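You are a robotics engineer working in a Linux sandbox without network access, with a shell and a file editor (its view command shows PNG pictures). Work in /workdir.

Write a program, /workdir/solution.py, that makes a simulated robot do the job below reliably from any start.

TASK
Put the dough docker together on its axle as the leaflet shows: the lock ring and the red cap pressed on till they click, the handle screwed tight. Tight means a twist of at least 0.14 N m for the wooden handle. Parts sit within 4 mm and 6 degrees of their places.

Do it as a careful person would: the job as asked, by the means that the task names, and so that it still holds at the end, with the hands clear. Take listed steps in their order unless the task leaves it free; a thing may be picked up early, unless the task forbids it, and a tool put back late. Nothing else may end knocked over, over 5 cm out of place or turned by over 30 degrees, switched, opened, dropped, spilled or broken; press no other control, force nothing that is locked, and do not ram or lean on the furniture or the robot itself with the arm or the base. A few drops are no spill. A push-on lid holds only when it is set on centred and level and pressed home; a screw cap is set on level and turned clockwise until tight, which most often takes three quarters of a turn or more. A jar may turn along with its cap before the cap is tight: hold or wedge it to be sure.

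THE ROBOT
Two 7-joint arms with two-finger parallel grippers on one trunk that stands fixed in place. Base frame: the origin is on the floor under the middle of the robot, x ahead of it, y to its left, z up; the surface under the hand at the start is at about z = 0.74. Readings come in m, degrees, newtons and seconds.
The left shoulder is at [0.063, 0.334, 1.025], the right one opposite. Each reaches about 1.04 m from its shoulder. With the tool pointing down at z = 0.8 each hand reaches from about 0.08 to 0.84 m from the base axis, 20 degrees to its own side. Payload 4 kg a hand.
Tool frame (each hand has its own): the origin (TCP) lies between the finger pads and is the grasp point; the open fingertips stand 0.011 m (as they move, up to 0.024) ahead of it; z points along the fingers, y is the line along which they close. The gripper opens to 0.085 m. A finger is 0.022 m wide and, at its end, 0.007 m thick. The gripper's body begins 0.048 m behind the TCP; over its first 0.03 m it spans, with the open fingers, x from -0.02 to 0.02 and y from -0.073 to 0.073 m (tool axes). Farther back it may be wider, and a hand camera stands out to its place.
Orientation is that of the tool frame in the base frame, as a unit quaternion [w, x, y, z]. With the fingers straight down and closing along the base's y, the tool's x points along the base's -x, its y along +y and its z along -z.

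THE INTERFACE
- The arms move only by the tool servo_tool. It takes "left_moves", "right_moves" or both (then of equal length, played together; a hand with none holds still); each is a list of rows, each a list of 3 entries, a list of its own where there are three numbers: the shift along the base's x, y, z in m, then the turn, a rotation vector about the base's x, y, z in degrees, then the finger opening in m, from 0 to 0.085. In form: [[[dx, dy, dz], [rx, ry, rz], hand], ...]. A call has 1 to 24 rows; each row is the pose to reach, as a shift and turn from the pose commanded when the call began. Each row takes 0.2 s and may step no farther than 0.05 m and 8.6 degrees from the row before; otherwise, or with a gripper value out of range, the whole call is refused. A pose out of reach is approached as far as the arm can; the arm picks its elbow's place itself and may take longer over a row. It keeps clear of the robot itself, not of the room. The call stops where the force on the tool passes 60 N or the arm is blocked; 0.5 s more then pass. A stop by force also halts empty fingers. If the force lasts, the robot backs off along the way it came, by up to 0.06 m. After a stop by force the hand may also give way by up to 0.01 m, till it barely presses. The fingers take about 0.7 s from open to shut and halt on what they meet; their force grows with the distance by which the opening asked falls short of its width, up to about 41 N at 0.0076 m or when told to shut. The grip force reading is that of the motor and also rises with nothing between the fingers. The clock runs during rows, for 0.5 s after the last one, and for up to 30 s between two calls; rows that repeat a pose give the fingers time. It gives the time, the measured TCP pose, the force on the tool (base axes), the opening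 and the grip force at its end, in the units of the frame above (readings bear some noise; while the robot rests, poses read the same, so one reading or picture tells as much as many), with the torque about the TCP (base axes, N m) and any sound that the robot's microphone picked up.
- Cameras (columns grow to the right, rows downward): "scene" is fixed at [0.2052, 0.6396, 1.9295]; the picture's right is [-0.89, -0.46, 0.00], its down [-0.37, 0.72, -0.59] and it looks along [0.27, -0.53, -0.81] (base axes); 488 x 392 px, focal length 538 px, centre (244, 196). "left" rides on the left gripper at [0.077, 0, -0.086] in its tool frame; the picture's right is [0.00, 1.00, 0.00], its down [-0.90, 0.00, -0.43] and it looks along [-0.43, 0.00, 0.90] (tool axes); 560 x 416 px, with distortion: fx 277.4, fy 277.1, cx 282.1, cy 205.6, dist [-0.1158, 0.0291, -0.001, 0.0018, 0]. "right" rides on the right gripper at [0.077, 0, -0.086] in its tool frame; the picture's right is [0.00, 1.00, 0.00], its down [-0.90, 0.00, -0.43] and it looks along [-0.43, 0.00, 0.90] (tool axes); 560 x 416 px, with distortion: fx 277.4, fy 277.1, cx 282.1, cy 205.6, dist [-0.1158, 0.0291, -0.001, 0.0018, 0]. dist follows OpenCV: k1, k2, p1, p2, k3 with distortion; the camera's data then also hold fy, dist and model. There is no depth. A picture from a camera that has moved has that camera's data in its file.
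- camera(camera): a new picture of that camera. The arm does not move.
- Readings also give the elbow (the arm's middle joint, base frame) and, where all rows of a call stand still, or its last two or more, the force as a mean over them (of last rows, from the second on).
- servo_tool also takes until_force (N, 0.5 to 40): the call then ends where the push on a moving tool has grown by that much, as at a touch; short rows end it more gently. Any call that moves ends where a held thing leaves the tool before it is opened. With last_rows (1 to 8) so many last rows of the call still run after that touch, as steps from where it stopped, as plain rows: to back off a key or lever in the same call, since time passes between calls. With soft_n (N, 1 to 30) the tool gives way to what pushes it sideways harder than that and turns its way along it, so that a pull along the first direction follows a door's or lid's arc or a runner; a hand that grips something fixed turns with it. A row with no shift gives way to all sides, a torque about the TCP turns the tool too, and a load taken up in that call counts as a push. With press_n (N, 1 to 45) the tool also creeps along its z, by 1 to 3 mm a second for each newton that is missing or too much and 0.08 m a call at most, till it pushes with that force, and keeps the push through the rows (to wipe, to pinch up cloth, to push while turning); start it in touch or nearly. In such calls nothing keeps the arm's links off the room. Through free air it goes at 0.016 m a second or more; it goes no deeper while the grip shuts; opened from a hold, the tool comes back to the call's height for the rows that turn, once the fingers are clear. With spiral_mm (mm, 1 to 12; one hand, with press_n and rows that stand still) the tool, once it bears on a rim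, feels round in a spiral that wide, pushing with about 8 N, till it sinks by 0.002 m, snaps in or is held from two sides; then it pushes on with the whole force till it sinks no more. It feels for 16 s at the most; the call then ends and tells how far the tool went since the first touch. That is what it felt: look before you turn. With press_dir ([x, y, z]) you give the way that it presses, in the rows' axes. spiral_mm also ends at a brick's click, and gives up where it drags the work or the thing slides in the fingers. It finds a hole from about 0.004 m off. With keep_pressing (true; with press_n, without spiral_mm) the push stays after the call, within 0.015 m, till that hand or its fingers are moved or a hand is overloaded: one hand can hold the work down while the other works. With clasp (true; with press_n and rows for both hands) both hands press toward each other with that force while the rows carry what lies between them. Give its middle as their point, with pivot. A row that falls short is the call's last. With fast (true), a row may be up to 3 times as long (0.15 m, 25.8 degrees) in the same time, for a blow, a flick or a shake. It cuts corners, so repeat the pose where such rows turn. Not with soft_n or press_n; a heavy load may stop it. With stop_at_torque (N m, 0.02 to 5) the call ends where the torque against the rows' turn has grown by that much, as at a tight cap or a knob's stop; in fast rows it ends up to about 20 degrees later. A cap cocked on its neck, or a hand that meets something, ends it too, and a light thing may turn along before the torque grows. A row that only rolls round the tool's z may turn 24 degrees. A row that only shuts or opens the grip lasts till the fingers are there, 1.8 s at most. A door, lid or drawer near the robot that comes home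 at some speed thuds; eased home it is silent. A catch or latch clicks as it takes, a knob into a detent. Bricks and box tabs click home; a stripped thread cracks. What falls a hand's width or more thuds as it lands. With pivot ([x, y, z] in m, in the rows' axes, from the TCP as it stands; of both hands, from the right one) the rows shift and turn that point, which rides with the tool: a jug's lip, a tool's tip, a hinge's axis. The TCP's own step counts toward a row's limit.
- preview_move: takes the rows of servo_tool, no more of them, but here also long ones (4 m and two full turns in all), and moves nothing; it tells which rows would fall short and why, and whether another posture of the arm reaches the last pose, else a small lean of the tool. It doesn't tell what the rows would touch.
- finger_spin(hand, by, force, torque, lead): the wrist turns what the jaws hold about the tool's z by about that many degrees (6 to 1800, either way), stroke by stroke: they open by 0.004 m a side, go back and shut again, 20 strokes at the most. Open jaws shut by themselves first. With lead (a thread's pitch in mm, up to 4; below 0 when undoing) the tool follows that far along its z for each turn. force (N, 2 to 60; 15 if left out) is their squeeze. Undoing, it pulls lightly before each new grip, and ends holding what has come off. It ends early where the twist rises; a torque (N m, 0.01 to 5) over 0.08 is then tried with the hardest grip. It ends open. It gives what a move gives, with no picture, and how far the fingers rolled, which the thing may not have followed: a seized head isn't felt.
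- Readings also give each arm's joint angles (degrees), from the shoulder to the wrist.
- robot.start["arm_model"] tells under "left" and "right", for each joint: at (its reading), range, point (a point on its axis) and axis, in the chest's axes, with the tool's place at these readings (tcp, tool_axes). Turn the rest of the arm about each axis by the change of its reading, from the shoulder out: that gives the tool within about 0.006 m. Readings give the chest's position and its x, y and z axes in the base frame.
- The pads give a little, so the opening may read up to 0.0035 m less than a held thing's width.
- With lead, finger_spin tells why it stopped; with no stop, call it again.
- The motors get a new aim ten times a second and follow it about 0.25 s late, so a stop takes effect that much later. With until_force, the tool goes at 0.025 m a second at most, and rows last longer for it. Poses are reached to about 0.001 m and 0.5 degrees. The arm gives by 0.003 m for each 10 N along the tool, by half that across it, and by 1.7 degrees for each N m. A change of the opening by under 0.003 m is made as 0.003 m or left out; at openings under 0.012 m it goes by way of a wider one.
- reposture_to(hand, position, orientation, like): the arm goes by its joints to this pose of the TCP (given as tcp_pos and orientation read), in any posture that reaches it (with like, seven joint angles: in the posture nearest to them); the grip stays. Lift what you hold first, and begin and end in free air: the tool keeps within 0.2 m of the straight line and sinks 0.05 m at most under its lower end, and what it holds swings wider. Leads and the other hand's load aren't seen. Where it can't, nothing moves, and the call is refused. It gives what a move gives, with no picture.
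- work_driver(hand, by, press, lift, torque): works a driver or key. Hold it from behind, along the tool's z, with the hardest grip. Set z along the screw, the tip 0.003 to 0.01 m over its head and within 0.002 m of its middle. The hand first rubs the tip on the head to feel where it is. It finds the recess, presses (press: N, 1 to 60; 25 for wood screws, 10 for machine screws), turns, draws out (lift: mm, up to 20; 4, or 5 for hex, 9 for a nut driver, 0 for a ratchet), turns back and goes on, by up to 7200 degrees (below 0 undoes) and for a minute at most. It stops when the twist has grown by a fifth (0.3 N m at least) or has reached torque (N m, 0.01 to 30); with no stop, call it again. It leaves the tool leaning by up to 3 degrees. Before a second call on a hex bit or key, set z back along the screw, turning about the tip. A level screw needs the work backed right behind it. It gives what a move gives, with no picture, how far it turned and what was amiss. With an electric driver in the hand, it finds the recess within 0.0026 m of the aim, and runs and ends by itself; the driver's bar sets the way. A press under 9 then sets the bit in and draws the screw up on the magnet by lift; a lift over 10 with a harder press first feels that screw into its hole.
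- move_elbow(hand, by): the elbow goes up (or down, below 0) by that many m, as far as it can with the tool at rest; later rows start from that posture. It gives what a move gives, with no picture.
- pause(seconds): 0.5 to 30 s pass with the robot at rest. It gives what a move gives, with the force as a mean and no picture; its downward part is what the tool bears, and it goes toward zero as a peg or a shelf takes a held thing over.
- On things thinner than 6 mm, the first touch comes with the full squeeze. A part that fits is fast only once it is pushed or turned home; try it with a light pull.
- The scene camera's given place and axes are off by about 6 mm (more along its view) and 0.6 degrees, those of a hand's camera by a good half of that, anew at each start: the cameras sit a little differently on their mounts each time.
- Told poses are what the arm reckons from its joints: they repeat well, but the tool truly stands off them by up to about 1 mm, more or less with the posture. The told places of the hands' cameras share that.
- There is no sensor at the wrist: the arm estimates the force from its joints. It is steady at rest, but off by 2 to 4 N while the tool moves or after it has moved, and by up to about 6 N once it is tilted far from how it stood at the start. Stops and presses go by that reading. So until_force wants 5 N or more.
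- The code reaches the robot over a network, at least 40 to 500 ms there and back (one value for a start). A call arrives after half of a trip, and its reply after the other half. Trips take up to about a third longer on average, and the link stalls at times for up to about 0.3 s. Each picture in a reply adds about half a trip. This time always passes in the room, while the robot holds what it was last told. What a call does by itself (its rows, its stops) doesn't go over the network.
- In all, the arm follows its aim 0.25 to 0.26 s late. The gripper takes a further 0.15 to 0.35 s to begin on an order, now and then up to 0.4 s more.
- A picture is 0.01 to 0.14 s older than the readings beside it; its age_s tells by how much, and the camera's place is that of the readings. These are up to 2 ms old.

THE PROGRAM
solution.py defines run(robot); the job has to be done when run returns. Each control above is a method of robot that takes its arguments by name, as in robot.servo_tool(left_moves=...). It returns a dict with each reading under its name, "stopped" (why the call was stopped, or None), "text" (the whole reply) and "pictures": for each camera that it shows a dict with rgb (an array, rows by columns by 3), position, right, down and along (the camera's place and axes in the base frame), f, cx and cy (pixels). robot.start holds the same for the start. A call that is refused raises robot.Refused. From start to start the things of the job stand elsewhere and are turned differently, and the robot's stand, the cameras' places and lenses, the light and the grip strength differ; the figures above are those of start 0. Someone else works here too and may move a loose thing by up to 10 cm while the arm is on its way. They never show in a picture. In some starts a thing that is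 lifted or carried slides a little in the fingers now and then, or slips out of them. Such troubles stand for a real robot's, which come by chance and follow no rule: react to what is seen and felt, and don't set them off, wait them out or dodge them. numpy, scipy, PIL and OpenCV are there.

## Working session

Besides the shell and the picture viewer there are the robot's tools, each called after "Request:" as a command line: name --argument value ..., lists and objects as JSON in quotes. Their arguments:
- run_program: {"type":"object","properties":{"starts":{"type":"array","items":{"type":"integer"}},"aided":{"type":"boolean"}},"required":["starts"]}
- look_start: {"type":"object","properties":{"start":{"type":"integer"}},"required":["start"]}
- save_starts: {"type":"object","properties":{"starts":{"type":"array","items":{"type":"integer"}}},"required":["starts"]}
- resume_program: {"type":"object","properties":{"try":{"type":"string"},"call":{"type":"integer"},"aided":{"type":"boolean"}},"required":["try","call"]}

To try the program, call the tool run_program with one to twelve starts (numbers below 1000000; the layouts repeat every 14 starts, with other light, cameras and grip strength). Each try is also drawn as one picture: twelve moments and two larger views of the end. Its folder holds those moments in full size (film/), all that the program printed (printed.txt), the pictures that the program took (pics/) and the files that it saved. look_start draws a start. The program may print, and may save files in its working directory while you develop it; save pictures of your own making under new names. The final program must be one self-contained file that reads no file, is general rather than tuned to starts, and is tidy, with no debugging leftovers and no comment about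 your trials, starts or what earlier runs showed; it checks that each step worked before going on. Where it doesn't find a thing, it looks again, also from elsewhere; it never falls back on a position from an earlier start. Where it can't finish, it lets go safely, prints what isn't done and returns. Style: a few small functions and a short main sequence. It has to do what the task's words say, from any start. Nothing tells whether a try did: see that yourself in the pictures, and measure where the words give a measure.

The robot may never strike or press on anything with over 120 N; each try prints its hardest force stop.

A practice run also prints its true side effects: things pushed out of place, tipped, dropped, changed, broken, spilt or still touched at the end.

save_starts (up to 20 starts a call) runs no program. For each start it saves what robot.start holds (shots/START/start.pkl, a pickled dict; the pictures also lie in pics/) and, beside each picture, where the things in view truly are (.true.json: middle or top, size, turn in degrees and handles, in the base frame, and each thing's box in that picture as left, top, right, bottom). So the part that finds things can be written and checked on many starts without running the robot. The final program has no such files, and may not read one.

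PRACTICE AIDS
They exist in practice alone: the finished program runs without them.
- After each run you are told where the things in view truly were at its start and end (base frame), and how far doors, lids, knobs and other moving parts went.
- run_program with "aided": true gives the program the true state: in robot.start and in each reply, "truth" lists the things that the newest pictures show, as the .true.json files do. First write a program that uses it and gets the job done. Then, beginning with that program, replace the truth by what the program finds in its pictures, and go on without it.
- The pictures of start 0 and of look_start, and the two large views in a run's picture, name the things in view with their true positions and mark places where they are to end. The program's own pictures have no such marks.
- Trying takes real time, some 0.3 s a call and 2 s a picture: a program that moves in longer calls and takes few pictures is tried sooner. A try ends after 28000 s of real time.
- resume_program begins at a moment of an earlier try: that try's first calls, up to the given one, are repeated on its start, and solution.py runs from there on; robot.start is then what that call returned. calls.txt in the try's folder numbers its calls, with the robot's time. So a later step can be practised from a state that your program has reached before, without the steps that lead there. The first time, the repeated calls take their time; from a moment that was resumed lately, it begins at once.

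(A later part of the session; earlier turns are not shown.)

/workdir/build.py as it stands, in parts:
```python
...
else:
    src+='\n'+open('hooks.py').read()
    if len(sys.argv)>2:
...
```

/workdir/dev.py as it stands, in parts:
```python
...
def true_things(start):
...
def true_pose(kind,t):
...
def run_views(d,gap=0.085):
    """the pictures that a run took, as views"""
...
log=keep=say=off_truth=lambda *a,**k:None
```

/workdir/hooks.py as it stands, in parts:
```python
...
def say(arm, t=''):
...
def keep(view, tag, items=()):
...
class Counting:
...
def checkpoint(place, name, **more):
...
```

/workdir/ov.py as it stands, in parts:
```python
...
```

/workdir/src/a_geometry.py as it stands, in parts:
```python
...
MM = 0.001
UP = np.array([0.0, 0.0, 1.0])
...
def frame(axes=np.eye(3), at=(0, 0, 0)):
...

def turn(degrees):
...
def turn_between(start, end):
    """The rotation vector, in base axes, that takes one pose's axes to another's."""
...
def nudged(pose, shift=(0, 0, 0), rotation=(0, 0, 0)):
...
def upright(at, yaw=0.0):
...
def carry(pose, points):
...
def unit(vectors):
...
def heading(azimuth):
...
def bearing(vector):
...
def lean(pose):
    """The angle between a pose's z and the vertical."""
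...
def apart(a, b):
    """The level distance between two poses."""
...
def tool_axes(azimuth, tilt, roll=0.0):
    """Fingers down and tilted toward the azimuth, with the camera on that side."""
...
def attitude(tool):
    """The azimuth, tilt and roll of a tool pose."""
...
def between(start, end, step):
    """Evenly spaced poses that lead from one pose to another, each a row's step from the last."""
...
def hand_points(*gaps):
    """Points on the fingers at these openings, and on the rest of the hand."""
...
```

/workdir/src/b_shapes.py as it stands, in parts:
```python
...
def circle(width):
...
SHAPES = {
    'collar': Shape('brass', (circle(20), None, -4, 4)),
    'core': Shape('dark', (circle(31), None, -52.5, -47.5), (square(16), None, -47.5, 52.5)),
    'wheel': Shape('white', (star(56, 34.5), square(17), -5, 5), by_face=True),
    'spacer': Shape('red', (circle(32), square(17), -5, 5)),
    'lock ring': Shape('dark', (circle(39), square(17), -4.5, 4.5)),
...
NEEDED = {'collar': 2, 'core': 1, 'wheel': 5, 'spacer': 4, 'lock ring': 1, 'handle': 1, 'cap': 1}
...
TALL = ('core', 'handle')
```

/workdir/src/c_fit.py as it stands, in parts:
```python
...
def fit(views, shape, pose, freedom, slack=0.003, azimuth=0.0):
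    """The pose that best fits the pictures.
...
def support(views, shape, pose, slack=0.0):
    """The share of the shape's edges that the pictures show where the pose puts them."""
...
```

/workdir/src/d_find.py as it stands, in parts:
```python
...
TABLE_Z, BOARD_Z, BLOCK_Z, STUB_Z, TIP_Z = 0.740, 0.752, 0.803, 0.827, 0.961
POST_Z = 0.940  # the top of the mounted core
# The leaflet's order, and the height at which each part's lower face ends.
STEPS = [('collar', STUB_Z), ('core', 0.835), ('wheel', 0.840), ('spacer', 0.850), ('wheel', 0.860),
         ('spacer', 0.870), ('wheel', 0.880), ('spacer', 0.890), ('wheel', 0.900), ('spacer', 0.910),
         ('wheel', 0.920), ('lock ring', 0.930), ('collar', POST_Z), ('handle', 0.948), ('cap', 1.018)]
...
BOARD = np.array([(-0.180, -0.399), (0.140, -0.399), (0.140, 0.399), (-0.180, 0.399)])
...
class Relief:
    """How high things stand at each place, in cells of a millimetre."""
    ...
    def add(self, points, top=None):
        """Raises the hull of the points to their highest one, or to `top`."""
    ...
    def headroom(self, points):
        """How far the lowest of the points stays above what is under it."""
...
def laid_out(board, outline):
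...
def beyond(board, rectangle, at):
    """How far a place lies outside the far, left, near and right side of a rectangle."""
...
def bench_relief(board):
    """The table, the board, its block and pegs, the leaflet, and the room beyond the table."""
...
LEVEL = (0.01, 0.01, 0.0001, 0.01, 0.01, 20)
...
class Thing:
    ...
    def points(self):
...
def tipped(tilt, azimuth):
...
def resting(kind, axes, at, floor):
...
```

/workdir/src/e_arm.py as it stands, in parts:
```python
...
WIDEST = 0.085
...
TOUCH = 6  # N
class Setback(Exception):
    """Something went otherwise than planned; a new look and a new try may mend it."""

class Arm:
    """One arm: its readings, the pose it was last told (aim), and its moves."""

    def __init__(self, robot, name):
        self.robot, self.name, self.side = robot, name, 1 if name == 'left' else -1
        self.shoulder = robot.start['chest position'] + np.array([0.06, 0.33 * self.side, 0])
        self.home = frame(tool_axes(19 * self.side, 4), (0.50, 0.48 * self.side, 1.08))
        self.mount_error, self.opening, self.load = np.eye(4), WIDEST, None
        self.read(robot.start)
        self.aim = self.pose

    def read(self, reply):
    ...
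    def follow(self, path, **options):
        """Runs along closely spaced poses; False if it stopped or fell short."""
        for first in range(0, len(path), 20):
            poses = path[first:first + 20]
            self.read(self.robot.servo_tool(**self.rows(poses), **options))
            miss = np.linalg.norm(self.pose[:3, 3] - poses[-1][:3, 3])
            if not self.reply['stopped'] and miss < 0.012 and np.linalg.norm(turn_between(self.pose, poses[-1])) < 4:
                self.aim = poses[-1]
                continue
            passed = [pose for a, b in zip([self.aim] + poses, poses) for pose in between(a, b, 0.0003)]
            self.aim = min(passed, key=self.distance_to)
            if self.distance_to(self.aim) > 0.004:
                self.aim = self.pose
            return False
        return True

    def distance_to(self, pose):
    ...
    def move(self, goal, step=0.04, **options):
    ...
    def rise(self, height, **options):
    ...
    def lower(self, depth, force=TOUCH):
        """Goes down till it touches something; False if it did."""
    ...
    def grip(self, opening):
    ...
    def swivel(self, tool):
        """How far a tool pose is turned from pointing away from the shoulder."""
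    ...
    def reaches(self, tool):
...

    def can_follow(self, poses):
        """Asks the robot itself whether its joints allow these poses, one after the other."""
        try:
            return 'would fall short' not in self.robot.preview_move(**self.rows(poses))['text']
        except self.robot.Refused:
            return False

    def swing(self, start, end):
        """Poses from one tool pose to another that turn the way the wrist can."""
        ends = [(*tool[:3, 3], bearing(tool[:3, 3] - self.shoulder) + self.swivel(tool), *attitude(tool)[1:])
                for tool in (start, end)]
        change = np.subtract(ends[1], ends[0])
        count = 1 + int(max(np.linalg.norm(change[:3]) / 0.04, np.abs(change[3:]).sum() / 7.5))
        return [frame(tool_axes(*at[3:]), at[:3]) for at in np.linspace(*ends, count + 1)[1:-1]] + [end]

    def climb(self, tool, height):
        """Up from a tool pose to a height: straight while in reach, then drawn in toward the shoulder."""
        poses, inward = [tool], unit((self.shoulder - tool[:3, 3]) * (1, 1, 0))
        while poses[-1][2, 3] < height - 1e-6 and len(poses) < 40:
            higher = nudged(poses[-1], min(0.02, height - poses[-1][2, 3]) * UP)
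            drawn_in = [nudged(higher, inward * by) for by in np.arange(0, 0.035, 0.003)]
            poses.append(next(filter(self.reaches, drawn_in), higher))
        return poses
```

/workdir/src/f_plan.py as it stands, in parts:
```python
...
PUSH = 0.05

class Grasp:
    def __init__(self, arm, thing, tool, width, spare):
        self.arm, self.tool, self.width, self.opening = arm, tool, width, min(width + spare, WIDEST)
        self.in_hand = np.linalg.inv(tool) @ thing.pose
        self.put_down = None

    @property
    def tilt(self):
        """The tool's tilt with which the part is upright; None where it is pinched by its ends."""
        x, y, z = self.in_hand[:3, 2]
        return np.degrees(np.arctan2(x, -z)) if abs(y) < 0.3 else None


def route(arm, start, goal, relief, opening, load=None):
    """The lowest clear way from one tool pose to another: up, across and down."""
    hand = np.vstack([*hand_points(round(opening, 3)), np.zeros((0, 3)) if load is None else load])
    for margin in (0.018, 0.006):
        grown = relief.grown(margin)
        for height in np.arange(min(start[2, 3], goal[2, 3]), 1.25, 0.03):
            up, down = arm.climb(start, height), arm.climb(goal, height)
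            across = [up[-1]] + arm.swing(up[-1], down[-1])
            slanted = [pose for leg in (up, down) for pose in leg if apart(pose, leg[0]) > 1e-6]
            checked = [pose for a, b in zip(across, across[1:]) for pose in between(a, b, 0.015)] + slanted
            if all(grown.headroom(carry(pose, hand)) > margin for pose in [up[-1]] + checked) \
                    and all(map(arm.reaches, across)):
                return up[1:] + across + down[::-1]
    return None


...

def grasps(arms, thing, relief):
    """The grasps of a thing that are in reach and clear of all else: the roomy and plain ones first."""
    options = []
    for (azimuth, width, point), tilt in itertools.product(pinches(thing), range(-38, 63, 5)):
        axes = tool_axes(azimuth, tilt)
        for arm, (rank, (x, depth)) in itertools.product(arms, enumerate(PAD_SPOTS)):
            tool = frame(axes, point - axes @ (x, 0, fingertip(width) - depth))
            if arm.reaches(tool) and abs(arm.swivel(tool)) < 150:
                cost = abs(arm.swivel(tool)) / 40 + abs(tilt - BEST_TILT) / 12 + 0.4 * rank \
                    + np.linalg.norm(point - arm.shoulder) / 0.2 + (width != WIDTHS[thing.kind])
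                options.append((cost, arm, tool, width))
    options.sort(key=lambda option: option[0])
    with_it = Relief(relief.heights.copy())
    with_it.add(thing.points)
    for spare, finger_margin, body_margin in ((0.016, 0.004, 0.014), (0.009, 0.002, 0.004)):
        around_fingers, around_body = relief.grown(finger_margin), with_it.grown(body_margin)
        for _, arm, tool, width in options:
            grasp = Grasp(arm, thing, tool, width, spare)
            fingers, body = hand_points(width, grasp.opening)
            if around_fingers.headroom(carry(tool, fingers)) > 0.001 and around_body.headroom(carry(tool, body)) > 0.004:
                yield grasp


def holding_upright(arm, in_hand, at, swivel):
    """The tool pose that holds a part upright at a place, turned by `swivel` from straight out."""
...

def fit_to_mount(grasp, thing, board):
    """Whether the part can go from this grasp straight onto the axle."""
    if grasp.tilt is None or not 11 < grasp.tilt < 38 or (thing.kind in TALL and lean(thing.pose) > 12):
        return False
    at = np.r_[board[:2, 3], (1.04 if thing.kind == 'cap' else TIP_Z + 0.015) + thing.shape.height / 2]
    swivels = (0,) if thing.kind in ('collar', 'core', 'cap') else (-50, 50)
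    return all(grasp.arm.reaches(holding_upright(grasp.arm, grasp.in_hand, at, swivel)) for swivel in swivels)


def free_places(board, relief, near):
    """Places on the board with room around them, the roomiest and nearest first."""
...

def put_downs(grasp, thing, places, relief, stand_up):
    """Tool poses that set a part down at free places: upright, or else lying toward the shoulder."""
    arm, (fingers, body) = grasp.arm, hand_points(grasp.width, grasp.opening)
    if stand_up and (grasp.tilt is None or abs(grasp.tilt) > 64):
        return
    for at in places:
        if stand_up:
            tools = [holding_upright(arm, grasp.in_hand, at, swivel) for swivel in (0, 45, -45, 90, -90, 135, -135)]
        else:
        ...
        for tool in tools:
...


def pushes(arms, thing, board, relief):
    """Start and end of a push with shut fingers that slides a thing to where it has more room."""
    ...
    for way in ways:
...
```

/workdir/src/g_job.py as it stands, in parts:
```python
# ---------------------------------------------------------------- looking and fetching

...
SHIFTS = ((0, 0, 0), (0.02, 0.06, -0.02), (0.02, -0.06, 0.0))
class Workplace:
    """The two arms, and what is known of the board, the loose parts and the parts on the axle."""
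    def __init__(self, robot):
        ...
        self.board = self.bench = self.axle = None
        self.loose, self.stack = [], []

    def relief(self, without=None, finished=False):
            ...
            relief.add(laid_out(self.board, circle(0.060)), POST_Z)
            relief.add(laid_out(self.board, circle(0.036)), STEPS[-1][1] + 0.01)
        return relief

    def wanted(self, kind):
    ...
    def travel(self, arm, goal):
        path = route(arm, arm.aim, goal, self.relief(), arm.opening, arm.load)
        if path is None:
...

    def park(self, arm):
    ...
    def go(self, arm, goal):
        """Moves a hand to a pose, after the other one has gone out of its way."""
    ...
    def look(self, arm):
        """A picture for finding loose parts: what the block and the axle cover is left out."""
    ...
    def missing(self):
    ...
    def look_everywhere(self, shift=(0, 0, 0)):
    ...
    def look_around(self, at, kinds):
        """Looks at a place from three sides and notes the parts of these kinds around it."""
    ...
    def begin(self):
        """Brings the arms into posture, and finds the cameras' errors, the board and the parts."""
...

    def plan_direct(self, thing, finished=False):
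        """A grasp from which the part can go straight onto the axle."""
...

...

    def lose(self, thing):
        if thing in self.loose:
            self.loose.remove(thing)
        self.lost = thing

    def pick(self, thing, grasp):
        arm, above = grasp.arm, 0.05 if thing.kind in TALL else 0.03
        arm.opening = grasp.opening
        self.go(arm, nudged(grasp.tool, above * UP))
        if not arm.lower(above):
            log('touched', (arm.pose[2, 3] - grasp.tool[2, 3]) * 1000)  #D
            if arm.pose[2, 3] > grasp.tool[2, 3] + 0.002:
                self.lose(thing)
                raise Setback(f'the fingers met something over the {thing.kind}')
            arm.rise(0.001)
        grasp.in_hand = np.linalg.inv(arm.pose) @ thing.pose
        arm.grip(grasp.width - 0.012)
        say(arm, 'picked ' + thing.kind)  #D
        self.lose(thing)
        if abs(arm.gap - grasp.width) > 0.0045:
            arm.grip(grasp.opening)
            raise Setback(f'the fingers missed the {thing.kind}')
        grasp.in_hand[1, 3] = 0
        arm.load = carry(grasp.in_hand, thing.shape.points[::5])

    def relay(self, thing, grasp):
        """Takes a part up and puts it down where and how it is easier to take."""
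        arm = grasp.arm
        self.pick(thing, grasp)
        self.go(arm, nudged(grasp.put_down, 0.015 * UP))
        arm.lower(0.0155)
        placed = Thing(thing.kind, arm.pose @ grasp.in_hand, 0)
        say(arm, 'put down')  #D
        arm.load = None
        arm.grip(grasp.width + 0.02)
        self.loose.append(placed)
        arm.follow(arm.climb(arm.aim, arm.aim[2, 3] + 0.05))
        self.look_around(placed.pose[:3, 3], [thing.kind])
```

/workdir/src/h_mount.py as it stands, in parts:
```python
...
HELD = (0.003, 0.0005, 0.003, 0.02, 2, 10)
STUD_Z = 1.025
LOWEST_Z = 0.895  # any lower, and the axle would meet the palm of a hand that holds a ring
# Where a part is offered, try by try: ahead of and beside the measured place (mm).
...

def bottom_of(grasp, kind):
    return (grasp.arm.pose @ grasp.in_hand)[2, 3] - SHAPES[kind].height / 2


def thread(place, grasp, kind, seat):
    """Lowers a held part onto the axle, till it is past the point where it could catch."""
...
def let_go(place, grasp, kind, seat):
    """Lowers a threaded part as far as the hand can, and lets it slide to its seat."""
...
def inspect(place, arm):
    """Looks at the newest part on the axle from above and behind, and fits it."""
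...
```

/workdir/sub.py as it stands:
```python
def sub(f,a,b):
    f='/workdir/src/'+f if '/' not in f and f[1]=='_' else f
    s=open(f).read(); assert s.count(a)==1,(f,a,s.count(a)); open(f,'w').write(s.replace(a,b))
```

```bash
cd /workdir && cut -c1-260 runs/012_start1/printed.txt | sed 's/np.float64//g' | grep -v checkpoint | head -24
```

```text
[26] loose [('wheel', [0.613, 0.088, 0.757], 0, (0.97)), ('wheel', [0.712, 0.156, 0.757], 0, (0.96)), ('wheel', [0.616, 0.199, 0.757], 0, (0.96)), ('wheel', [0.759, 0.263, 0.757], 0, (0.96)), ('wheel', [0.726, -0.005, 0.
[26] begun 69.14378333091736
[29] confirm handle [-0.8812 -0.5912 -0.0049] [-0.   0.  -0.1] [(0.86), (0.67)]
[33] picked handle r t 103.3 z 0.7823 err [-0.1  0.  -0.1] att [34. 22. -0.] F [2.6, -0.6, 1.7] M [0.11, 0.5, 0.18] Mz -0.03 gap 0.0248 q [-9, 39, -15, 118, -21, 5, 52]  
[35] put down r t 107.4 z 0.7821 err [-0.3  0.1  0.2] att [ 8. 22. -0.] F [1.9, -1.0, 2.2] M [0.24, 0.46, 0.35] Mz -0.21 gap 0.0248 q [6, 36, -3, 124, -31, -3, 32]  
[43] loose [('handle', [0.558, -0.263, 0.764], 90, (0.75))]
[46] confirm collar [-0.8651 -0.3301  0.0001] [-0.  -0.   0.6] [(0.97)]
[50] picked collar r t 131.8 z 0.7799 err [-0.1 -0.2 -0.3] att [11. 22.  0.] F [1.8, -0.2, 2.1] M [0.26, 0.64, 0.13] Mz 0.02 gap 0.0196 q [16, 36, -2, 126, -40, -5, 34]  
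[52] sight collar held [-1.   0.1 -3. ] [-0.   0.5 -0. ] 0.93 target [ 0.637  -0.0663] 120.0 0.69 | est-true [-2.2 -1.9 -2.9] tilt 0 z [0.976, 0.984]
[54]   offer (0, 0) bottom 0.9552 off [ 0.3 -0.2] r t 138.3 z 0.9858 err [ 0.3 -0.1  0.3] att [25. 22. -0.] F [1.5, -1.0, 1.9] M [0.26, 0.51, 0.28] Mz -0.09 gap 0.0196 q [42, 34, 30, 80, -24, 50, 17]  
[55]   low 0.8945 r t 141.6 z 0.9251 err [ 0.2 -0.3 -0.2] att [25. 22. -0.] F [1.7, -0.6, 1.9] M [0.11, 0.36, 0.42] Mz -0.30 gap 0.0187 q [41, 37, 28, 85, -28, 41, 21]  
[58] inspect collar [ 1.1  0.7 -0.9] 0.84 | est-true [ 0.1 -0.6 -0.9] tilt 0 z [0.827, 0.835]
[58] done collar 148
[61] confirm core [ 0.4368 -0.8465  0.008 ] [ 0.  -0.   0.4] [(0.52)]
[65] picked core r t 156.5 z 0.8478 err [ 0.3 -0.2 -0.1] att [44. 22. -0.] F [2.5, -0.7, 2.9] M [0.2, 0.47, 0.38] Mz -0.18 gap 0.016 q [10, 48, 15, 76, -37, 46, 66]  
[67] sight core held [-1.   0.2  0.6] [ 0.   0.4 -0.5] 0.59 target [ 0.6375 -0.0662] 165.0 0.66 | est-true [-1.7 -0.6  1.3] tilt 0 z [0.976, 1.081]
[69]   offer (0, 0) bottom 0.9552 off [ 0.2 -0.1] r t 164.7 z 1.0499 err [ 0.1 -0.2  0.2] att [25. 23. -0.] F [1.4, -0.8, 2.0] M [0.1, 0.49, 0.13] Mz -0.01 gap 0.016 q [40, 30, 28, 72, -18, 59, 12]  
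[71]   low 0.8361 r t 171.3 z 0.9308 err [-0.1  0.1  1.3] att [24. 23.  0.] F [1.7, -1.4, 4.4] M [0.2, 0.5, 0.21] Mz -0.04 gap 0.016 q [39, 36, 24, 86, -24, 40, 18]  
[74] inspect core [-0.2  0.3 -1.4] 0.59 | est-true [-1.7 -0.9 -1.9] tilt 0 z [0.835, 0.94]
[74] done core 202
[76] drifted r t 180.0 z 1.0799 err [ 0.  -0.1 -0.1] att [-19.   4.   0.] F [1.9, 0.7, -0.1] M [-0.13, 0.46, 0.01] Mz -0.03 gap 0.0301 q [13, 22, 49, 80, -17, 82, 16]  
[79] confirm wheel [-0.7339 -1.1064 -0.0021] [0. 0. 0.] [(0.96)]
[83] picked wheel l t 195.6 z 0.7765 err [0.1 0.1 0.5] att [-12.  22.  -0.] F [-0.1, -1.1, -0.6] M [0.19, 0.06, -0.18] Mz 0.23 gap 0.0544 q [33, 61, 9, 61, -1, 37, -18]  
[85] sight wheel held [-0.5 -1.2 -1.6] [ 0.   1.2 -0.5] 0.88 target [ 0.6375 -0.0665] 24.3 0.79 | est-true [-2.4 -1.5 -0.9] tilt 0 z [0.975, 0.985]
```

```bash
cd /workdir && cat t9.py
```

```text
from dev import *
F=pickle.load(open('found.pkl','rb'))
class R: start={'chest position':[0,0,1.025],**{h+k:v for h in('left','right') for k,v in(('_orientation',[0,0,1,0]),('_tcp_pos',[0,0,0]),('_finger_gap',0.085))}}
arms=[Arm(R,'left'),Arm(R,'right')]
def layout(st):
    T=true_things(st); ax=[t for k,t in T if k=='axle'][0]; B=upright((*ax['centre'][:2],BOARD_Z),ax['yaw']+90); th=[]
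    for k,t in T:
        if k=='axle': continue
        p=true_pose(k,t)
        if k!='handle' and t['tilt']%180:
            out=beyond(B,BOARD,p[:2,3]); p=frame(tipped(t['tilt'],bearing(B[:,0])+90*out.argmax()),t['centre'])
        th.append(Thing(k,p,1))
    return B,th
def relief_of(B,th,skip,r):
    rel=bench_relief(B); rel.add(laid_out(B,circle(0.014)),TIP_Z)
    if r: rel.add(laid_out(B,circle(0.062)),0.94); rel.add(laid_out(B,circle(0.04)),1.04)
    for t in th:
        if t is not skip: rel.add(t.points)
    return rel
def desc(g): return f'{g.arm.name[0]} sw {g.arm.swivel(g.tool):.0f} tilt {attitude(g.tool)[1]:.0f} ih {g.tilt and round(g.tilt)} w {g.width:.3f} sp {g.opening-g.width:.3f}'
if __name__=='__main__':
  for st in map(int,sys.argv[1:]):
    B,th=layout(st); t0=time.time(); print('==',st,len(th))
    for t in th:
        rel=relief_of(B,th,t,1); loc=(t.pose[:2,3]-B[:2,3])@B[:2,:2]
        g=next((g for g in grasps(arms,t,rel) if fit_to_mount(g,t,B)),None)
        if g:
            if g.opening-g.width<0.012 or lean(t.pose)>5: print('  direct',t.kind,loc.round(3),round(lean(t.pose)),desc(g))
            continue
        rel=relief_of(B,th,t,0); pl=free_places(B,rel,t.pose[:3,3]); grown=rel.grown(0.008); res=None
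        G=list(grasps(arms,t,rel))
        for up in (True,False):
            res=next(((g,p) for g in G for p in put_downs(g,t,pl,grown,up)),None)
            if res: break
        print('  RELAY' if res else '  STUCK',t.kind,loc.round(3),round(lean(t.pose)),len(G),res and (up,desc(res[0]),f'put sw {res[0].arm.swivel(res[1]):.0f}'))
        if not res or len(G)<20:
            P=list(pushes(arms,t,B,rel)); print('     pushes',len(P),[(a.name[0],round(bearing(e[:3,3]-s[:3,3])),np.round(attitude(s))) for a,s,e in P[:3]])
    print('  time',round(time.time()-t0,1))
```

```bash
cd /workdir && cp -r src src_v1 && python3 - <<'EOF'
from sub import sub
sub('f_plan.py','''class Grasp:
    def __init__(self, arm, thing, tool, width, spare):
        self.arm, self.tool, self.width, self.opening = arm, tool, width, min(width + spare, WIDEST)
        self.in_hand = np.linalg.inv(tool) @ thing.pose
        self.put_down = None
''','''class Grasp:
    """A way to hold a part: by which arm, from which tool pose, and how the part then sits in the hand."""

    def __init__(self, arm, thing, tool, width, spare):
        self.arm, self.tool, self.width, self.opening = arm, tool, width, min(width + spare, WIDEST)
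        self.kind, self.shape, self.in_hand = thing.kind, thing.shape, np.linalg.inv(tool) @ thing.pose

    @property
    def pose(self):
        return self.arm.pose @ self.in_hand

    @property
    def bottom(self):
        return self.pose[2, 3] - self.shape.height / 2
''')
sub('f_plan.py','''def route(arm, start, goal, relief, opening, load=None):
    """The lowest clear way from one tool pose to another: up, across and down."""
    hand = np.vstack([*hand_points(round(opening, 3)), np.zeros((0, 3)) if load is None else load])
    for margin in (0.018, 0.006):
        grown = relief.grown(margin)
        for height in np.arange(min(start[2, 3], goal[2, 3]), 1.25, 0.03):
''','''def route(arm, goal, relief):
    """A low, clear way to a tool pose: up, across and down."""
    start, hand = arm.aim, np.vstack(hand_points(round(arm.opening, 3)))
    if arm.held:
        hand = np.vstack([hand, carry(arm.held.in_hand, arm.held.shape.points[::5])])
    lowest = max(min(start[2, 3], goal[2, 3]), 0.88 if apart(start, goal) > 0.05 else 0)
    for margin in (0.018, 0.006):
        grown = relief.grown(margin)
        for height in np.arange(lowest, 1.25, 0.03):
''')
sub('f_plan.py','''def grasps(arms, thing, relief):
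    """The grasps of a thing that are in reach and clear of all else: the roomy and plain ones first."""''','''def grasps(arms, thing, relief, suits):
    """The suitable grasps of a thing that are in reach and clear of all else: the roomy and plain ones first."""''')
sub('f_plan.py','''            if around_fingers.headroom(carry(tool, fingers)) > 0.001 and around_body.headroom(carry(tool, body)) > 0.004:
                yield grasp''','''            if suits(grasp) and around_fingers.headroom(carry(tool, fingers)) > 0.001 \\
                    and around_body.headroom(carry(tool, body)) > 0.004:
                yield grasp''')
sub('f_plan.py','''def fit_to_mount(grasp, thing, board):
    """Whether the part can go from this grasp straight onto the axle."""
    if grasp.tilt is None or not 11 < grasp.tilt < 38 or (thing.kind in TALL and lean(thing.pose) > 12):
        return False
    at = np.r_[board[:2, 3], (1.04 if thing.kind == 'cap' else TIP_Z + 0.015) + thing.shape.height / 2]
    swivels = (0,) if thing.kind in ('collar', 'core', 'cap') else (-50, 50)
    return all(grasp.arm.reaches(holding_upright(grasp.arm, grasp.in_hand, at, swivel)) for swivel in swivels)
''','''def fit_to_mount(grasp, board):
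    """Whether the part can go from this grasp straight onto the axle."""
    if grasp.tilt is None or not 11 < grasp.tilt < 38 or (grasp.kind in TALL and lean(grasp.tool @ grasp.in_hand) > 12):
        return False
    at = np.r_[board[:2, 3], (STUD_Z if grasp.kind == 'cap' else TIP_Z) + 0.02 + grasp.shape.height / 2]
    swivels = (0,) if grasp.kind in ('collar', 'core', 'cap') else (-50, 50)
    return all(grasp.arm.reaches(holding_upright(grasp.arm, grasp.in_hand, at, swivel)) for swivel in swivels)


def fit_to_stand(grasp):
    """Whether the hand stays above the board when it stands the part upright."""
    return grasp.tilt is not None and abs(grasp.tilt) < 64
''')
s=open('src/f_plan.py').read(); a=s.index('def put_downs'); b=s.index('def pushes')
s=s[:a]+'''def put_downs(grasp, places, relief):
    """Tool poses that set a part down at free places: upright if they can, else with its top toward the shoulder."""
    arm, (fingers, body) = grasp.arm, hand_points(grasp.width, grasp.width + 0.02)
    taken = grasp.tool @ grasp.in_hand
    for at in places:
        if fit_to_stand(grasp):
            tools = [holding_upright(arm, grasp.in_hand, at, swivel) for swivel in (0, 45, -45, 90, -90, 135, -135)]
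        else:
            turns = bearing(arm.shoulder - at) - bearing(taken[:3, 2]) + np.array([0, 45, -45, 90, -90])
            tools = [frame(turn(by * UP) @ taken[:3, :3], at) @ np.linalg.inv(grasp.in_hand) for by in turns]
        for tool in tools:
            tool = nudged(tool, (BOARD_Z - carry(tool @ grasp.in_hand, grasp.shape.points)[:, 2].min()) * UP)
            if arm.reaches(tool) and abs(arm.swivel(tool)) < 150:
                lift = max(0, 0.001 - relief.headroom(carry(tool, fingers)), 0.01 - relief.headroom(carry(tool, body)))
                if lift < (1e-4 if grasp.kind in TALL else 0.009):
                    yield nudged(tool, lift * UP)


'''+s[b:]
open('src/f_plan.py','w').write(s)
sub('e_arm.py','self.mount_error, self.opening, self.load = np.eye(4), WIDEST, None','self.mount_error, self.opening, self.held = np.eye(4), WIDEST, None')
sub('d_find.py',"POST_Z = 0.940  # the top of the mounted core","POST_Z, STUD_Z = 0.940, 1.025  # the tops of the mounted core and handle")
sub('h_mount.py','STUD_Z = 1.025\n','')
s=open('src/g_job.py').read()
s=s.replace('route(arm, arm.aim, goal, self.relief(), arm.opening, arm.load)','route(arm, goal, self.relief())')
s=s.replace("        self.loose, self.stack = [], []\n","        self.loose, self.stack, self.doubt = [], [], None\n")
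s=s.replace("relief.add(laid_out(self.board, circle(0.036)), STEPS[-1][1] + 0.01)","relief.add(laid_out(self.board, circle(0.036)), STUD_Z)")
a=s.index('    def plan_direct')
s=s[:a]+'''    def lose(self, thing):
        """Forgets a part, and keeps its place in mind for a new look."""
        self.loose = [other for other in self.loose if other is not thing]
        self.doubt = thing.pose[:3, 3]

    def parts(self, kind):
        """The loose parts of a kind, the nearest to the axle first; looks again where none is known."""
        for shift in SHIFTS:
            if not any(thing.kind == kind for thing in self.loose):
                self.look_everywhere(shift)
        things = sorted((thing for thing in self.loose if thing.kind == kind), key=lambda t: apart(t.pose, self.board))
        if not things:
            raise GiveUp(f'no {kind} is to be seen')
        return things


# ---------------------------------------------------------------- fetching

def allows(arm, *tools):
    """Whether the arm's joints allow a visit to these poses."""
    poses = [arm.aim]
    for tool in tools:
        above = arm.climb(tool, tool[2, 3] + 0.06)[-1]
        poses += arm.swing(poses[-1], above)[::-6][::-1] + [tool, above]
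    return arm.can_follow(poses[1:25])


def plan_direct(place, thing, finished=False):
    """A grasp from which the part can go straight onto the axle."""
    options = grasps(place.arms, thing, place.relief(thing, finished), lambda grasp: fit_to_mount(grasp, place.board))
    return next((grasp for grasp in itertools.islice(options, 12) if allows(grasp.arm, grasp.tool)), None)


def plan_relay(place, thing):
    """A grasp from which the part can be put down at a free place, upright if that can be done."""
    relief = place.relief(thing)
    places, grown = free_places(place.board, relief, thing.pose[:3, 3]), relief.grown(0.008)
    for suits in (fit_to_stand, lambda grasp: not fit_to_stand(grasp)):
        pairs = ((grasp, tool) for grasp in itertools.islice(grasps(place.arms, thing, relief, suits), 200)
                 for tool in itertools.islice(put_downs(grasp, places, grown), 2))
        for grasp, tool in itertools.islice(pairs, 12):
            if allows(grasp.arm, grasp.tool, tool):
                return grasp
    return None


def confirm(place, thing, arm, tool):
    """Looks at a part from just above a tool pose, and corrects its place."""
    place.go(arm, arm.climb(tool, tool[2, 3] + 0.07)[-1])
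    view, poses = place.look(arm), [thing.pose]
    if thing.kind == 'handle' and lean(thing.pose) > 45:
        poses.append(thing.pose @ frame(turn([180, 0, 0]), -0.007 * UP))
    fits = [fit([view], thing.shape, pose, LEVEL, 0.004) for pose in poses]
    pose = max(fits, key=lambda pose: support([view], thing.shape, pose))
    log('confirm', thing.kind, ((pose - thing.pose)[:3, 3] * 1000).round(1), turn_between(thing.pose, pose).round(1), np.round([support([view], thing.shape, p) for p in fits], 2))  #D
    keep(view, 'hover', [(thing.kind, pose)])  #D
    if support([view], thing.shape, pose) < 0.4:
        place.lose(thing)
        raise Setback(f'the {thing.kind} is not where it was')
    thing.pose = pose


def pick(place, thing, grasp, plan):
    """Takes a part up: after a near look from above the grasp, the grasp is planned anew."""
    grasp.arm.opening = grasp.opening
    confirm(place, thing, grasp.arm, grasp.tool)
    grasp = plan(place, thing)
    if grasp is None:
        raise Setback(f'no room for the fingers at the {thing.kind}')
    arm, above = grasp.arm, 0.05 if thing.kind in TALL else 0.03
    arm.opening = grasp.opening
    place.go(arm, nudged(grasp.tool, above * UP))
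    place.lose(thing)
    if not arm.lower(above):
        say(arm, f'touched {(arm.pose[2, 3] - grasp.tool[2, 3]) * 1000:.1f}')  #D
        if arm.pose[2, 3] > grasp.tool[2, 3] + 0.002:
            raise Setback(f'the fingers met something over the {thing.kind}')
        arm.move(nudged(arm.pose, 0.001 * UP))
    grasp.in_hand = np.linalg.inv(arm.pose) @ thing.pose
    grasp.in_hand[1, 3] = 0
    arm.grip(grasp.width - 0.012)
    say(arm, 'picked ' + thing.kind)  #D
    if abs(arm.gap - grasp.width) > 0.0045:
        raise Setback(f'the fingers missed the {thing.kind}')
    arm.held, place.doubt = grasp, None
    return grasp


def put_down(place, grasp):
    """Sets the held part down at a free place, and looks how it has come to rest."""
    arm, relief = grasp.arm, place.relief()
    tools = put_downs(grasp, free_places(place.board, relief, grasp.pose[:3, 3]), relief.grown(0.008))
    tool = next((tool for tool in itertools.islice(tools, 12) if allows(arm, tool)), grasp.tool)
    place.go(arm, nudged(tool, 0.018 * UP))
    arm.lower(0.012)
    arm.rise(tool[2, 3] - 0.001 - arm.aim[2, 3], step=0.002, until_force=TOUCH)
    say(arm, f'put down {(arm.pose[2, 3] - tool[2, 3]) * 1000:.1f}')  #D
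    placed, arm.held = Thing(grasp.kind, grasp.pose, 0), None
    arm.grip(grasp.width + 0.02)
    place.loose.append(placed)
    arm.follow(arm.climb(arm.aim, arm.aim[2, 3] + 0.05))
    place.look_around(placed.pose[:3, 3], [grasp.kind])


def push_aside(place, thing):
    """Slides a part that can't be gripped to where it has more room; False if there is no way to."""
    options = itertools.islice(pushes(place.arms, thing, place.board, place.relief(thing)), 12)
    arm, start, end = next((push for push in options if allows(*push)), (None,) * 3)
    if arm is None:
        return False
    arm.opening = 0
    place.go(arm, nudged(start, 0.04 * UP))
    place.lose(thing)
    if arm.lower(0.04):
        arm.move(end, step=0.005, until_force=2 * TOUCH)
    say(arm, 'pushed')  #D
    arm.follow([nudged(arm.aim, 0.1 * (start - end)[:3, 3])] + arm.climb(arm.aim, arm.aim[2, 3] + 0.05)[1:])
    arm.opening = WIDEST
    place.look_around(thing.pose[:3, 3], [thing.kind])
    return True


def ease(place, thing):
    """Makes a part easier to take: moves it, or else one of its neighbours."""
    for near in sorted(place.loose, key=lambda other: apart(other.pose, thing.pose)):
        if apart(near.pose, thing.pose) < 0.1:
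            grasp = plan_relay(place, near)
            if grasp:
                return put_down(place, pick(place, near, grasp, plan_relay))
            if push_aside(place, near):
                return None
    place.lose(thing)
    raise Setback(f'the {thing.kind} can be neither gripped nor pushed')


def fetch(place, kind):
    """Takes up a part of a kind, in a grasp from which it can go onto the axle."""
    for _ in range(5):
        things = place.parts(kind)
        for thing in things:
            grasp = plan_direct(place, thing)
            if grasp:
                return pick(place, thing, grasp, plan_direct)
        ease(place, things[0])
    raise Setback(f'found no way to take the {kind}')


def clear_the_axle(place):
    """Moves the parts that the growing stack would put out of the hands' reach."""
    for _ in range(8):
        near = sorted((thing for thing in place.loose if apart(thing.pose, place.board) < 0.13),
                      key=lambda thing: apart(thing.pose, place.board))
        thing = next((thing for thing in near if not plan_direct(place, thing, finished=True)), None)
        if thing is None:
            return
        log('clearing', thing.kind, thing.pose[:3, 3])  #D
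        ease(place, thing)


def recover(place):
    """After a setback: draws the hands back, puts down what they hold, and looks again where things are in doubt."""
    for arm in place.arms:
        if arm.held and arm.gap < arm.held.width - 0.006:
            place.doubt, arm.held = arm.held.pose[:3, 3], None
        if arm.distance_to(arm.home) > 0.01:
            if not arm.held:
                arm.grip(max(arm.opening, arm.gap + 0.01))
            arm.follow(arm.climb(arm.aim, arm.aim[2, 3] + 0.05))
            if arm.held:
                put_down(place, arm.held)
            place.park(arm)
    if place.doubt is not None:
        place.look_around(place.doubt, [kind for kind in NEEDED if place.wanted(kind)])
        place.doubt = None
        if place.missing():
            place.look_everywhere()


'''
s=s.replace('# ---------------------------------------------------------------- looking and fetching','# ---------------------------------------------------------------- the workplace')
open('src/g_job.py','w').write(s)
sub('e_arm.py','''class Arm:''','''class GiveUp(Exception):
    """The job can't be finished."""


class Arm:''')
s=open('src/h_mount.py').read()
s=s.replace('bottom_of(grasp, kind)','grasp.bottom').replace('''def grasp.bottom:
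    return (grasp.arm.pose @ grasp.in_hand)[2, 3] - SHAPES[kind].height / 2


''','').replace('arm.load = None','arm.held = None')
open('src/h_mount.py','w').write(s)
s=open('hooks.py').read().replace('a.load','a.held'); open('hooks.py','w').write(s)
EOF
cat > src/i_main.py <<'EOF'
# ---------------------------------------------------------------- the job

def insist(place, action, *arguments):
    """Does one piece of the job, with a new try after each setback."""
    for attempt in range(8):
        try:
            if attempt:
                recover(place)
            return action(place, *arguments)
        except Setback as setback:
            print(f'Setback: {setback}.')
    raise GiveUp('too many setbacks')


EOF
cat > x2.py <<'EOF'
def step(place, kind, seat):
    grasp = fetch(place, kind)
    thread(place, grasp, kind, seat)
    let_go(place, grasp, kind, seat)
    inspect(place, grasp.arm)
def run(robot):
    place = Workplace(Counting(robot)); t0=time.time()
    place.begin(); log('begun', time.time()-t0); checkpoint(place,'begun')
    insist(place, clear_the_axle)
    for i,(kind, seat) in enumerate(STEPS[:12]):
        checkpoint(place, f's{i}')
        insist(place, step, kind, seat)
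        log('done', kind, round(time.time()-t0))
    checkpoint(place,'s12')
EOF
cat > t9.py <<'EOF'
# offline planning test: the whole job on a kinematic stand-in, true layouts or random ones (N>=100)
import dev
from dev import *
from multiprocessing import Pool
class R:
    Refused=KeyError
    start={'chest position':[0,0,1.025],**{h+k:v for h in('left','right') for k,v in(('_orientation',[0,0,1,0]),('_tcp_pos',[0,0,0]),('_finger_gap',0.085),('_joint angles',[0]*7))},'stopped':None}
def layout(st):
    T=true_things(st); ax=[t for k,t in T if k=='axle'][0]; B=upright((*ax['centre'][:2],BOARD_Z),ax['yaw']+90); th=[]
    for k,t in T:
        if k=='axle': continue
        p=true_pose(k,t)
        if k!='handle' and t['tilt']%180:
            out=beyond(B,BOARD,p[:2,3]); p=frame(tipped(t['tilt'],bearing(B[:,0])+90*out.argmax()),t['centre'])
        th.append(Thing(k,p,1))
    return B,th
def one(st):
    cv2.setNumThreads(1); t0=time.time(); out=[]
    P=Workplace(R); P.board,P.loose=layout(st); P.bench=bench_relief(P.board)
    if st>=100:
        rng=np.random.default_rng(st); keep_=[]
        for t in P.loose:
            while 1:
                loc=rng.uniform((-0.17,-0.38),(0.11,0.38)); at=carry(P.board,(*loc,0))[:2]
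                axes=turn(rng.uniform(0,360)*UP)@(turn([0,90,0]) if t.kind=='handle' else np.eye(3))
                t.pose=resting(t.kind,axes,at,BOARD_Z); r=P.bench if not keep_ else rel
                if r.grown(0.006).headroom(t.points)>-0.001: break
            keep_.append(t); rel=Relief(r.heights.copy()); rel.add(t.points)
    def follow(a,path,**o): a.aim=a.pose=path[-1]; a.gap=max(a.opening,a.opening+0.012); return True
    Arm.follow=follow; Arm.can_follow=lambda *a:True
    for a in P.arms: a.aim=a.pose=a.home
    dev.confirm=lambda place,thing,arm,tool: place.go(arm, arm.climb(tool, tool[2, 3] + 0.07)[-1])
    def around(at,kinds):
        t=P.loose[-1]
        if t.quality==0: t.quality=1; out.append(f'relay {t.kind} lean {lean(t.pose):.0f}')
    P.look_around=around
    real=dev.__dict__.setdefault('real_push',dev.push_aside)
    def push(place,thing):
        ok=real(place,thing)
        if ok:
            a=[a for a in P.arms if a.distance_to(a.home)>0.01][0]; way=unit((a.aim-thing.pose)[:3,3]*(1,1,0))
            thing.pose=resting(thing.kind,np.eye(3) if thing.kind not in TALL else thing.pose[:3,:3],(thing.pose[:3,3]+PUSH*way)[:2],BOARD_Z); P.loose.append(thing); out.append('PUSH '+thing.kind)
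        return ok
    dev.push_aside=push
    try:
        clear_the_axle(P); out.append('|')
        for kind,seat in STEPS:
            g=fetch(P,kind); a=g.arm
            tool=holding_upright(a,g.in_hand,np.r_[P.board[:2,3],max(seat,TIP_Z)+0.022+g.shape.height/2],0); P.go(a,nudged(tool,-(g.shape.radius+0.024)*heading(attitude(tool)[0])))
            a.held=None; P.stack.append(Thing(kind,upright((*P.board[:2,3],seat+g.shape.height/2)),1))
            if g.opening-g.width<0.012: out.append('tight '+kind)
    except (Setback,GiveUp) as e: out.append('FAIL '+str(e))
    return f'{st} ({time.time()-t0:.0f}s): '+', '.join(out)
if __name__=='__main__':
    with Pool(2) as p:
        for r in p.imap(one,list(map(int,sys.argv[1:]))): print(r,flush=True)
EOF
timeout 560 python3 t9.py 0 1 2 3 4 5 6 7 8 9 10 11 12 13
```

```text
0 (35s): relay spacer lean 0, relay wheel lean 0, |, relay handle lean 0
1 (34s): relay spacer lean 0, |, relay handle lean 0
2 (35s): relay core lean 0, relay handle lean 90, |, relay spacer lean 0, relay handle lean 0
3 (23s): |, tight spacer, FAIL no clear way for the hand
4 (32s): relay handle lean 90, |, relay handle lean 0
5 (28s): relay handle lean 90, |, relay handle lean 0
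6 (29s): relay spacer lean 0, relay handle lean 90, relay core lean 0, |, relay handle lean 0
7 (30s): |, relay spacer lean 0, relay handle lean 0
8 (27s): relay wheel lean 0, |, relay spacer lean 0, relay handle lean 0
9 (28s): relay handle lean 90, |, relay handle lean 0
10 (3s): FAIL no clear way for the hand
11 (26s): relay handle lean 0, |
12 (32s): relay spacer lean 0, |, relay handle lean 90, relay handle lean 0
13 (33s): relay spacer lean 0, |, relay handle lean 0
```

```bash
cd /workdir && cat > t10.py <<'EOF'
import dev,t9
from dev import *
real=dev.route
def route(arm,goal,relief):
    r=real(arm,goal,relief)
    if r is None:
        print('start',arm.name,arm.aim[:3,3],np.round(attitude(arm.aim)),'goal',goal[:3,3],np.round(attitude(goal)),arm.opening, arm.reaches(goal))
        hand=np.vstack(hand_points(round(arm.opening,3))); grown=relief.grown(0.006)
        for h in np.arange(0.88,1.2,0.06):
            up,down=arm.climb(arm.aim,h),arm.climb(goal,h); across=[up[-1]]+arm.swing(up[-1],down[-1])
            f=lambda L:[int(1000*grown.headroom(carry(p,hand))) for p in L]
            print(round(h,2),'up',f(up),'down',f(down),[int(1000*apart(p,goal)) for p in down],'across',min(f(across)),all(map(arm.reaches,across)))
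    return r
dev.route=route
print(t9.one(int(sys.argv[1])))
EOF
python3 t10.py 3 & python3 t10.py 10 > o1.txt; wait; cat o1.txt
```

```text
start right [ 0.6294 -0.1298  0.7819] [ 7. 27.  0.] goal [ 0.6747 -0.1524  0.8394] [-72. -63.   0.] 0.012 True
0.88 up [3, 23, 43, 63, 83, 101] down [35, 55, 75, 76] [0, 0, 0, 0] across 76 False
0.94 up [3, 23, 43, 63, 83, 103, 123, 143, 161] down [35, 55, 75, 95, 115, 135, 136] [0, 0, 0, 0, 0, 0, 0] across 136 False
1.0 up [3, 23, 43, 63, 83, 103, 123, 143, 163, 183, 203, 221] down [35, 55, 75, 95, 115, 135, 155, 175, 195, 196] [0, 0, 0, 0, 0, 0, 0, 0, 0, 0] across 196 False
1.06 up [3, 23, 43, 63, 83, 103, 123, 143, 163, 183, 203, 223, 243, 263, 281] down [35, 55, 75, 95, 115, 135, 155, 175, 195, 215, 235, 255, 256] [0, 0, 0, 0, 0, 0, 0, 0, 0, 0, 0, 0, 0] across 256 False
1.12 up [3, 23, 43, 63, 83, 103, 123, 143, 163, 183, 203, 223, 243, 263, 283, 303, 323, 341] down [35, 55, 75, 95, 115, 135, 155, 175, 195, 215, 235, 255, 275, 295, 315, 316] [0, 0, 0, 0, 0, 0, 0, 0, 0, 0, 0, 0, 2, 8, 17, 17] across 316 False
1.18 up [3, 23, 43, 63, 83, 103, 123, 143, 163, 183, 203, 223, 243, 263, 283, 303, 323, 343, 363, 383, 401] down [35, 55, 75, 95, 115, 135, 155, 175, 195, 215, 235, 255, 275, 295, 315, 335, 355, 375, 376] [0, 0, 0, 0, 0, 0, 0, 0, 0, 0, 0, 0, 2, 8, 17, 23, 32, 41, 44] across 376 False
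3 (25s): |, tight spacer, FAIL no clear way for the hand
start left [0.5  0.48 1.08] [19.  4.  0.] goal [0.7454 0.0906 0.8497] [-10.   2.   0.] 0.041 True
0.88 up [304] down [-31, -11, 0] [0, 5, 8] across -49 True
0.94 up [304] down [-31, -11, 8, 28, 49, 59] [0, 5, 8, 14, 20, 23] across 6 True
1.0 up [304] down [-31, -11, 8, 28, 49, 69, 24, 6, 16] [0, 5, 8, 14, 20, 26, 35, 41, 47] across 16 True
1.06 up [304] down [-31, -11, 8, 28, 49, 69, 24, 6, 26, 46, 66, 76] [0, 5, 8, 14, 20, 26, 35, 41, 50, 59, 68, 74] across 76 True
1.12 up [304, 324, 344] down [-31, -11, 8, 28, 49, 69, 24, 6, 26, 46, 66, 86, 146, 229, 240] [0, 5, 8, 14, 20, 26, 35, 41, 50, 59, 68, 80, 92, 104, 110] across 240 True
1.18 up [304, 324, 344, 364, 384, 404] down [-31, -11, 8, 28, 49, 69, 24, 6, 26, 46, 66, 86, 146, 229, 250, 328, 349, 359] [0, 5, 8, 14, 20, 26, 35, 41, 50, 59, 68, 80, 92, 104, 116, 131, 146, 155] across 359 True
10 (3s): FAIL no clear way for the hand
```

```bash
cd /workdir && python3 - <<'EOF'
from sub import sub
sub('e_arm.py','''        """Runs along closely spaced poses; False if it stopped or fell short."""
''','''        """Runs along the poses; False if it stopped or fell short."""
        path = [pose for a, b in zip([self.aim] + path, path) for pose in between(a, b, 0.045)]
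''')
sub('e_arm.py','''    def can_follow(self, poses):''','''    def drawn_in(self, tool):
        """The pose shifted toward the shoulder till it is in reach."""
        inward = unit((self.shoulder - tool[:3, 3]) * (1, 1, 0))
        return next(filter(self.reaches, (frame(tool[:3, :3], tool[:3, 3] + inward * by * MM) for by in range(0, 200, 3))), tool)

    def can_follow(self, poses):''')
sub('e_arm.py','''        return [frame(tool_axes(*at[3:]), at[:3]) for at in np.linspace(*ends, count + 1)[1:-1]] + [end]''','''        return [self.drawn_in(frame(tool_axes(*at[3:]), at[:3])) for at in np.linspace(*ends, count + 1)[1:-1]] + [end]''')
sub('e_arm.py','''        poses, inward = [tool], unit((self.shoulder - tool[:3, 3]) * (1, 1, 0))
        while poses[-1][2, 3] < height - 1e-6 and len(poses) < 40:
            higher = nudged(poses[-1], min(0.02, height - poses[-1][2, 3]) * UP)
            drawn_in = [nudged(higher, inward * by) for by in np.arange(0, 0.035, 0.003)]
            poses.append(next(filter(self.reaches, drawn_in), higher))
''','''        poses = [tool]
        while poses[-1][2, 3] < height - 1e-6:
            poses.append(self.drawn_in(nudged(poses[-1], min(0.02, height - poses[-1][2, 3]) * UP)))
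''')
sub('f_plan.py','''def route(arm, goal, relief):
    """A low, clear way to a tool pose: up, across and down."""
    start, hand = arm.aim, np.vstack(hand_points(round(arm.opening, 3)))
''','''def route(arm, goal, relief, opening):
    """A low, clear way to a tool pose: up, across and down."""
    start, hand = arm.aim, np.vstack(hand_points(round(opening, 3)))
''')
s=open('src/g_job.py').read()
s=s.replace('route(arm, goal, self.relief())','route(arm, goal, self.relief(), arm.opening)')
s=s.replace('''def allows(arm, *tools):
    """Whether the arm's joints allow a visit to these poses."""
    poses = [arm.aim]
    for tool in tools:
        above = arm.climb(tool, tool[2, 3] + 0.06)[-1]
''','''def allows(place, arm, opening, *tools):
    """Whether there is a clear way to each of these poses, and the arm's joints allow the visit."""
    poses, relief = [arm.aim], place.relief()
    for tool in tools:
        if route(arm, nudged(tool, 0.03 * UP), relief, opening) is None:
            return False
        above = arm.climb(tool, tool[2, 3] + 0.06)[-1]
''')
s=s.replace('''    return next((grasp for grasp in itertools.islice(options, 12) if allows(grasp.arm, grasp.tool)), None)''','''    return next((g for g in itertools.islice(options, 12) if allows(place, g.arm, g.opening, g.tool)), None)''')
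s=s.replace('if allows(grasp.arm, grasp.tool, tool):','if allows(place, grasp.arm, grasp.opening, grasp.tool, tool):')
s=s.replace('if allows(arm, tool)), grasp.tool)','if allows(place, arm, arm.opening, tool)), grasp.tool)')
s=s.replace('if allows(*push)), (None,) * 3)','if allows(place, push[0], 0, *push[1:])), (None,) * 3)')
open('src/g_job.py','w').write(s)
EOF
timeout 560 python3 t9.py 3 10 100 101 102 103 104 105 106 107 108 109 110 111 112 113 114 115 116 117 118 119; python3 build.py x2.py
```

```text
3 (30s): |, tight spacer, relay handle lean 0
10 (40s): PUSH spacer, relay handle lean 0, |
100 (30s): |, relay handle lean 0
101 (37s): relay handle lean 90, |, relay handle lean 0
102 (31s): |, relay handle lean 0
103 (34s): |, relay handle lean 90, relay handle lean 0
104 (30s): |, relay handle lean 0
105 (35s): relay core lean 0, |, relay handle lean 0
106 (33s): |, relay handle lean 0
107 (33s): relay wheel lean 0, |, relay handle lean 0
108 (33s): |, relay handle lean 90, relay handle lean 0
109 (33s): |, relay handle lean 0
110 (37s): relay spacer lean 0, |, relay handle lean 90, relay handle lean 0
111 (32s): |, relay handle lean 0
112 (34s): |, relay handle lean 0
113 (39s): relay cap lean 0, |, relay handle lean 0
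114 (30s): |, relay handle lean 0
115 (32s): |, relay handle lean 90, relay handle lean 0
116 (36s): |, tight spacer, relay handle lean 0
117 (32s): |, relay handle lean 0
118 (32s): relay wheel lean 0, |, relay handle lean 0
119 (30s): relay wheel lean 0, |, relay handle lean 0
1347 lines
```

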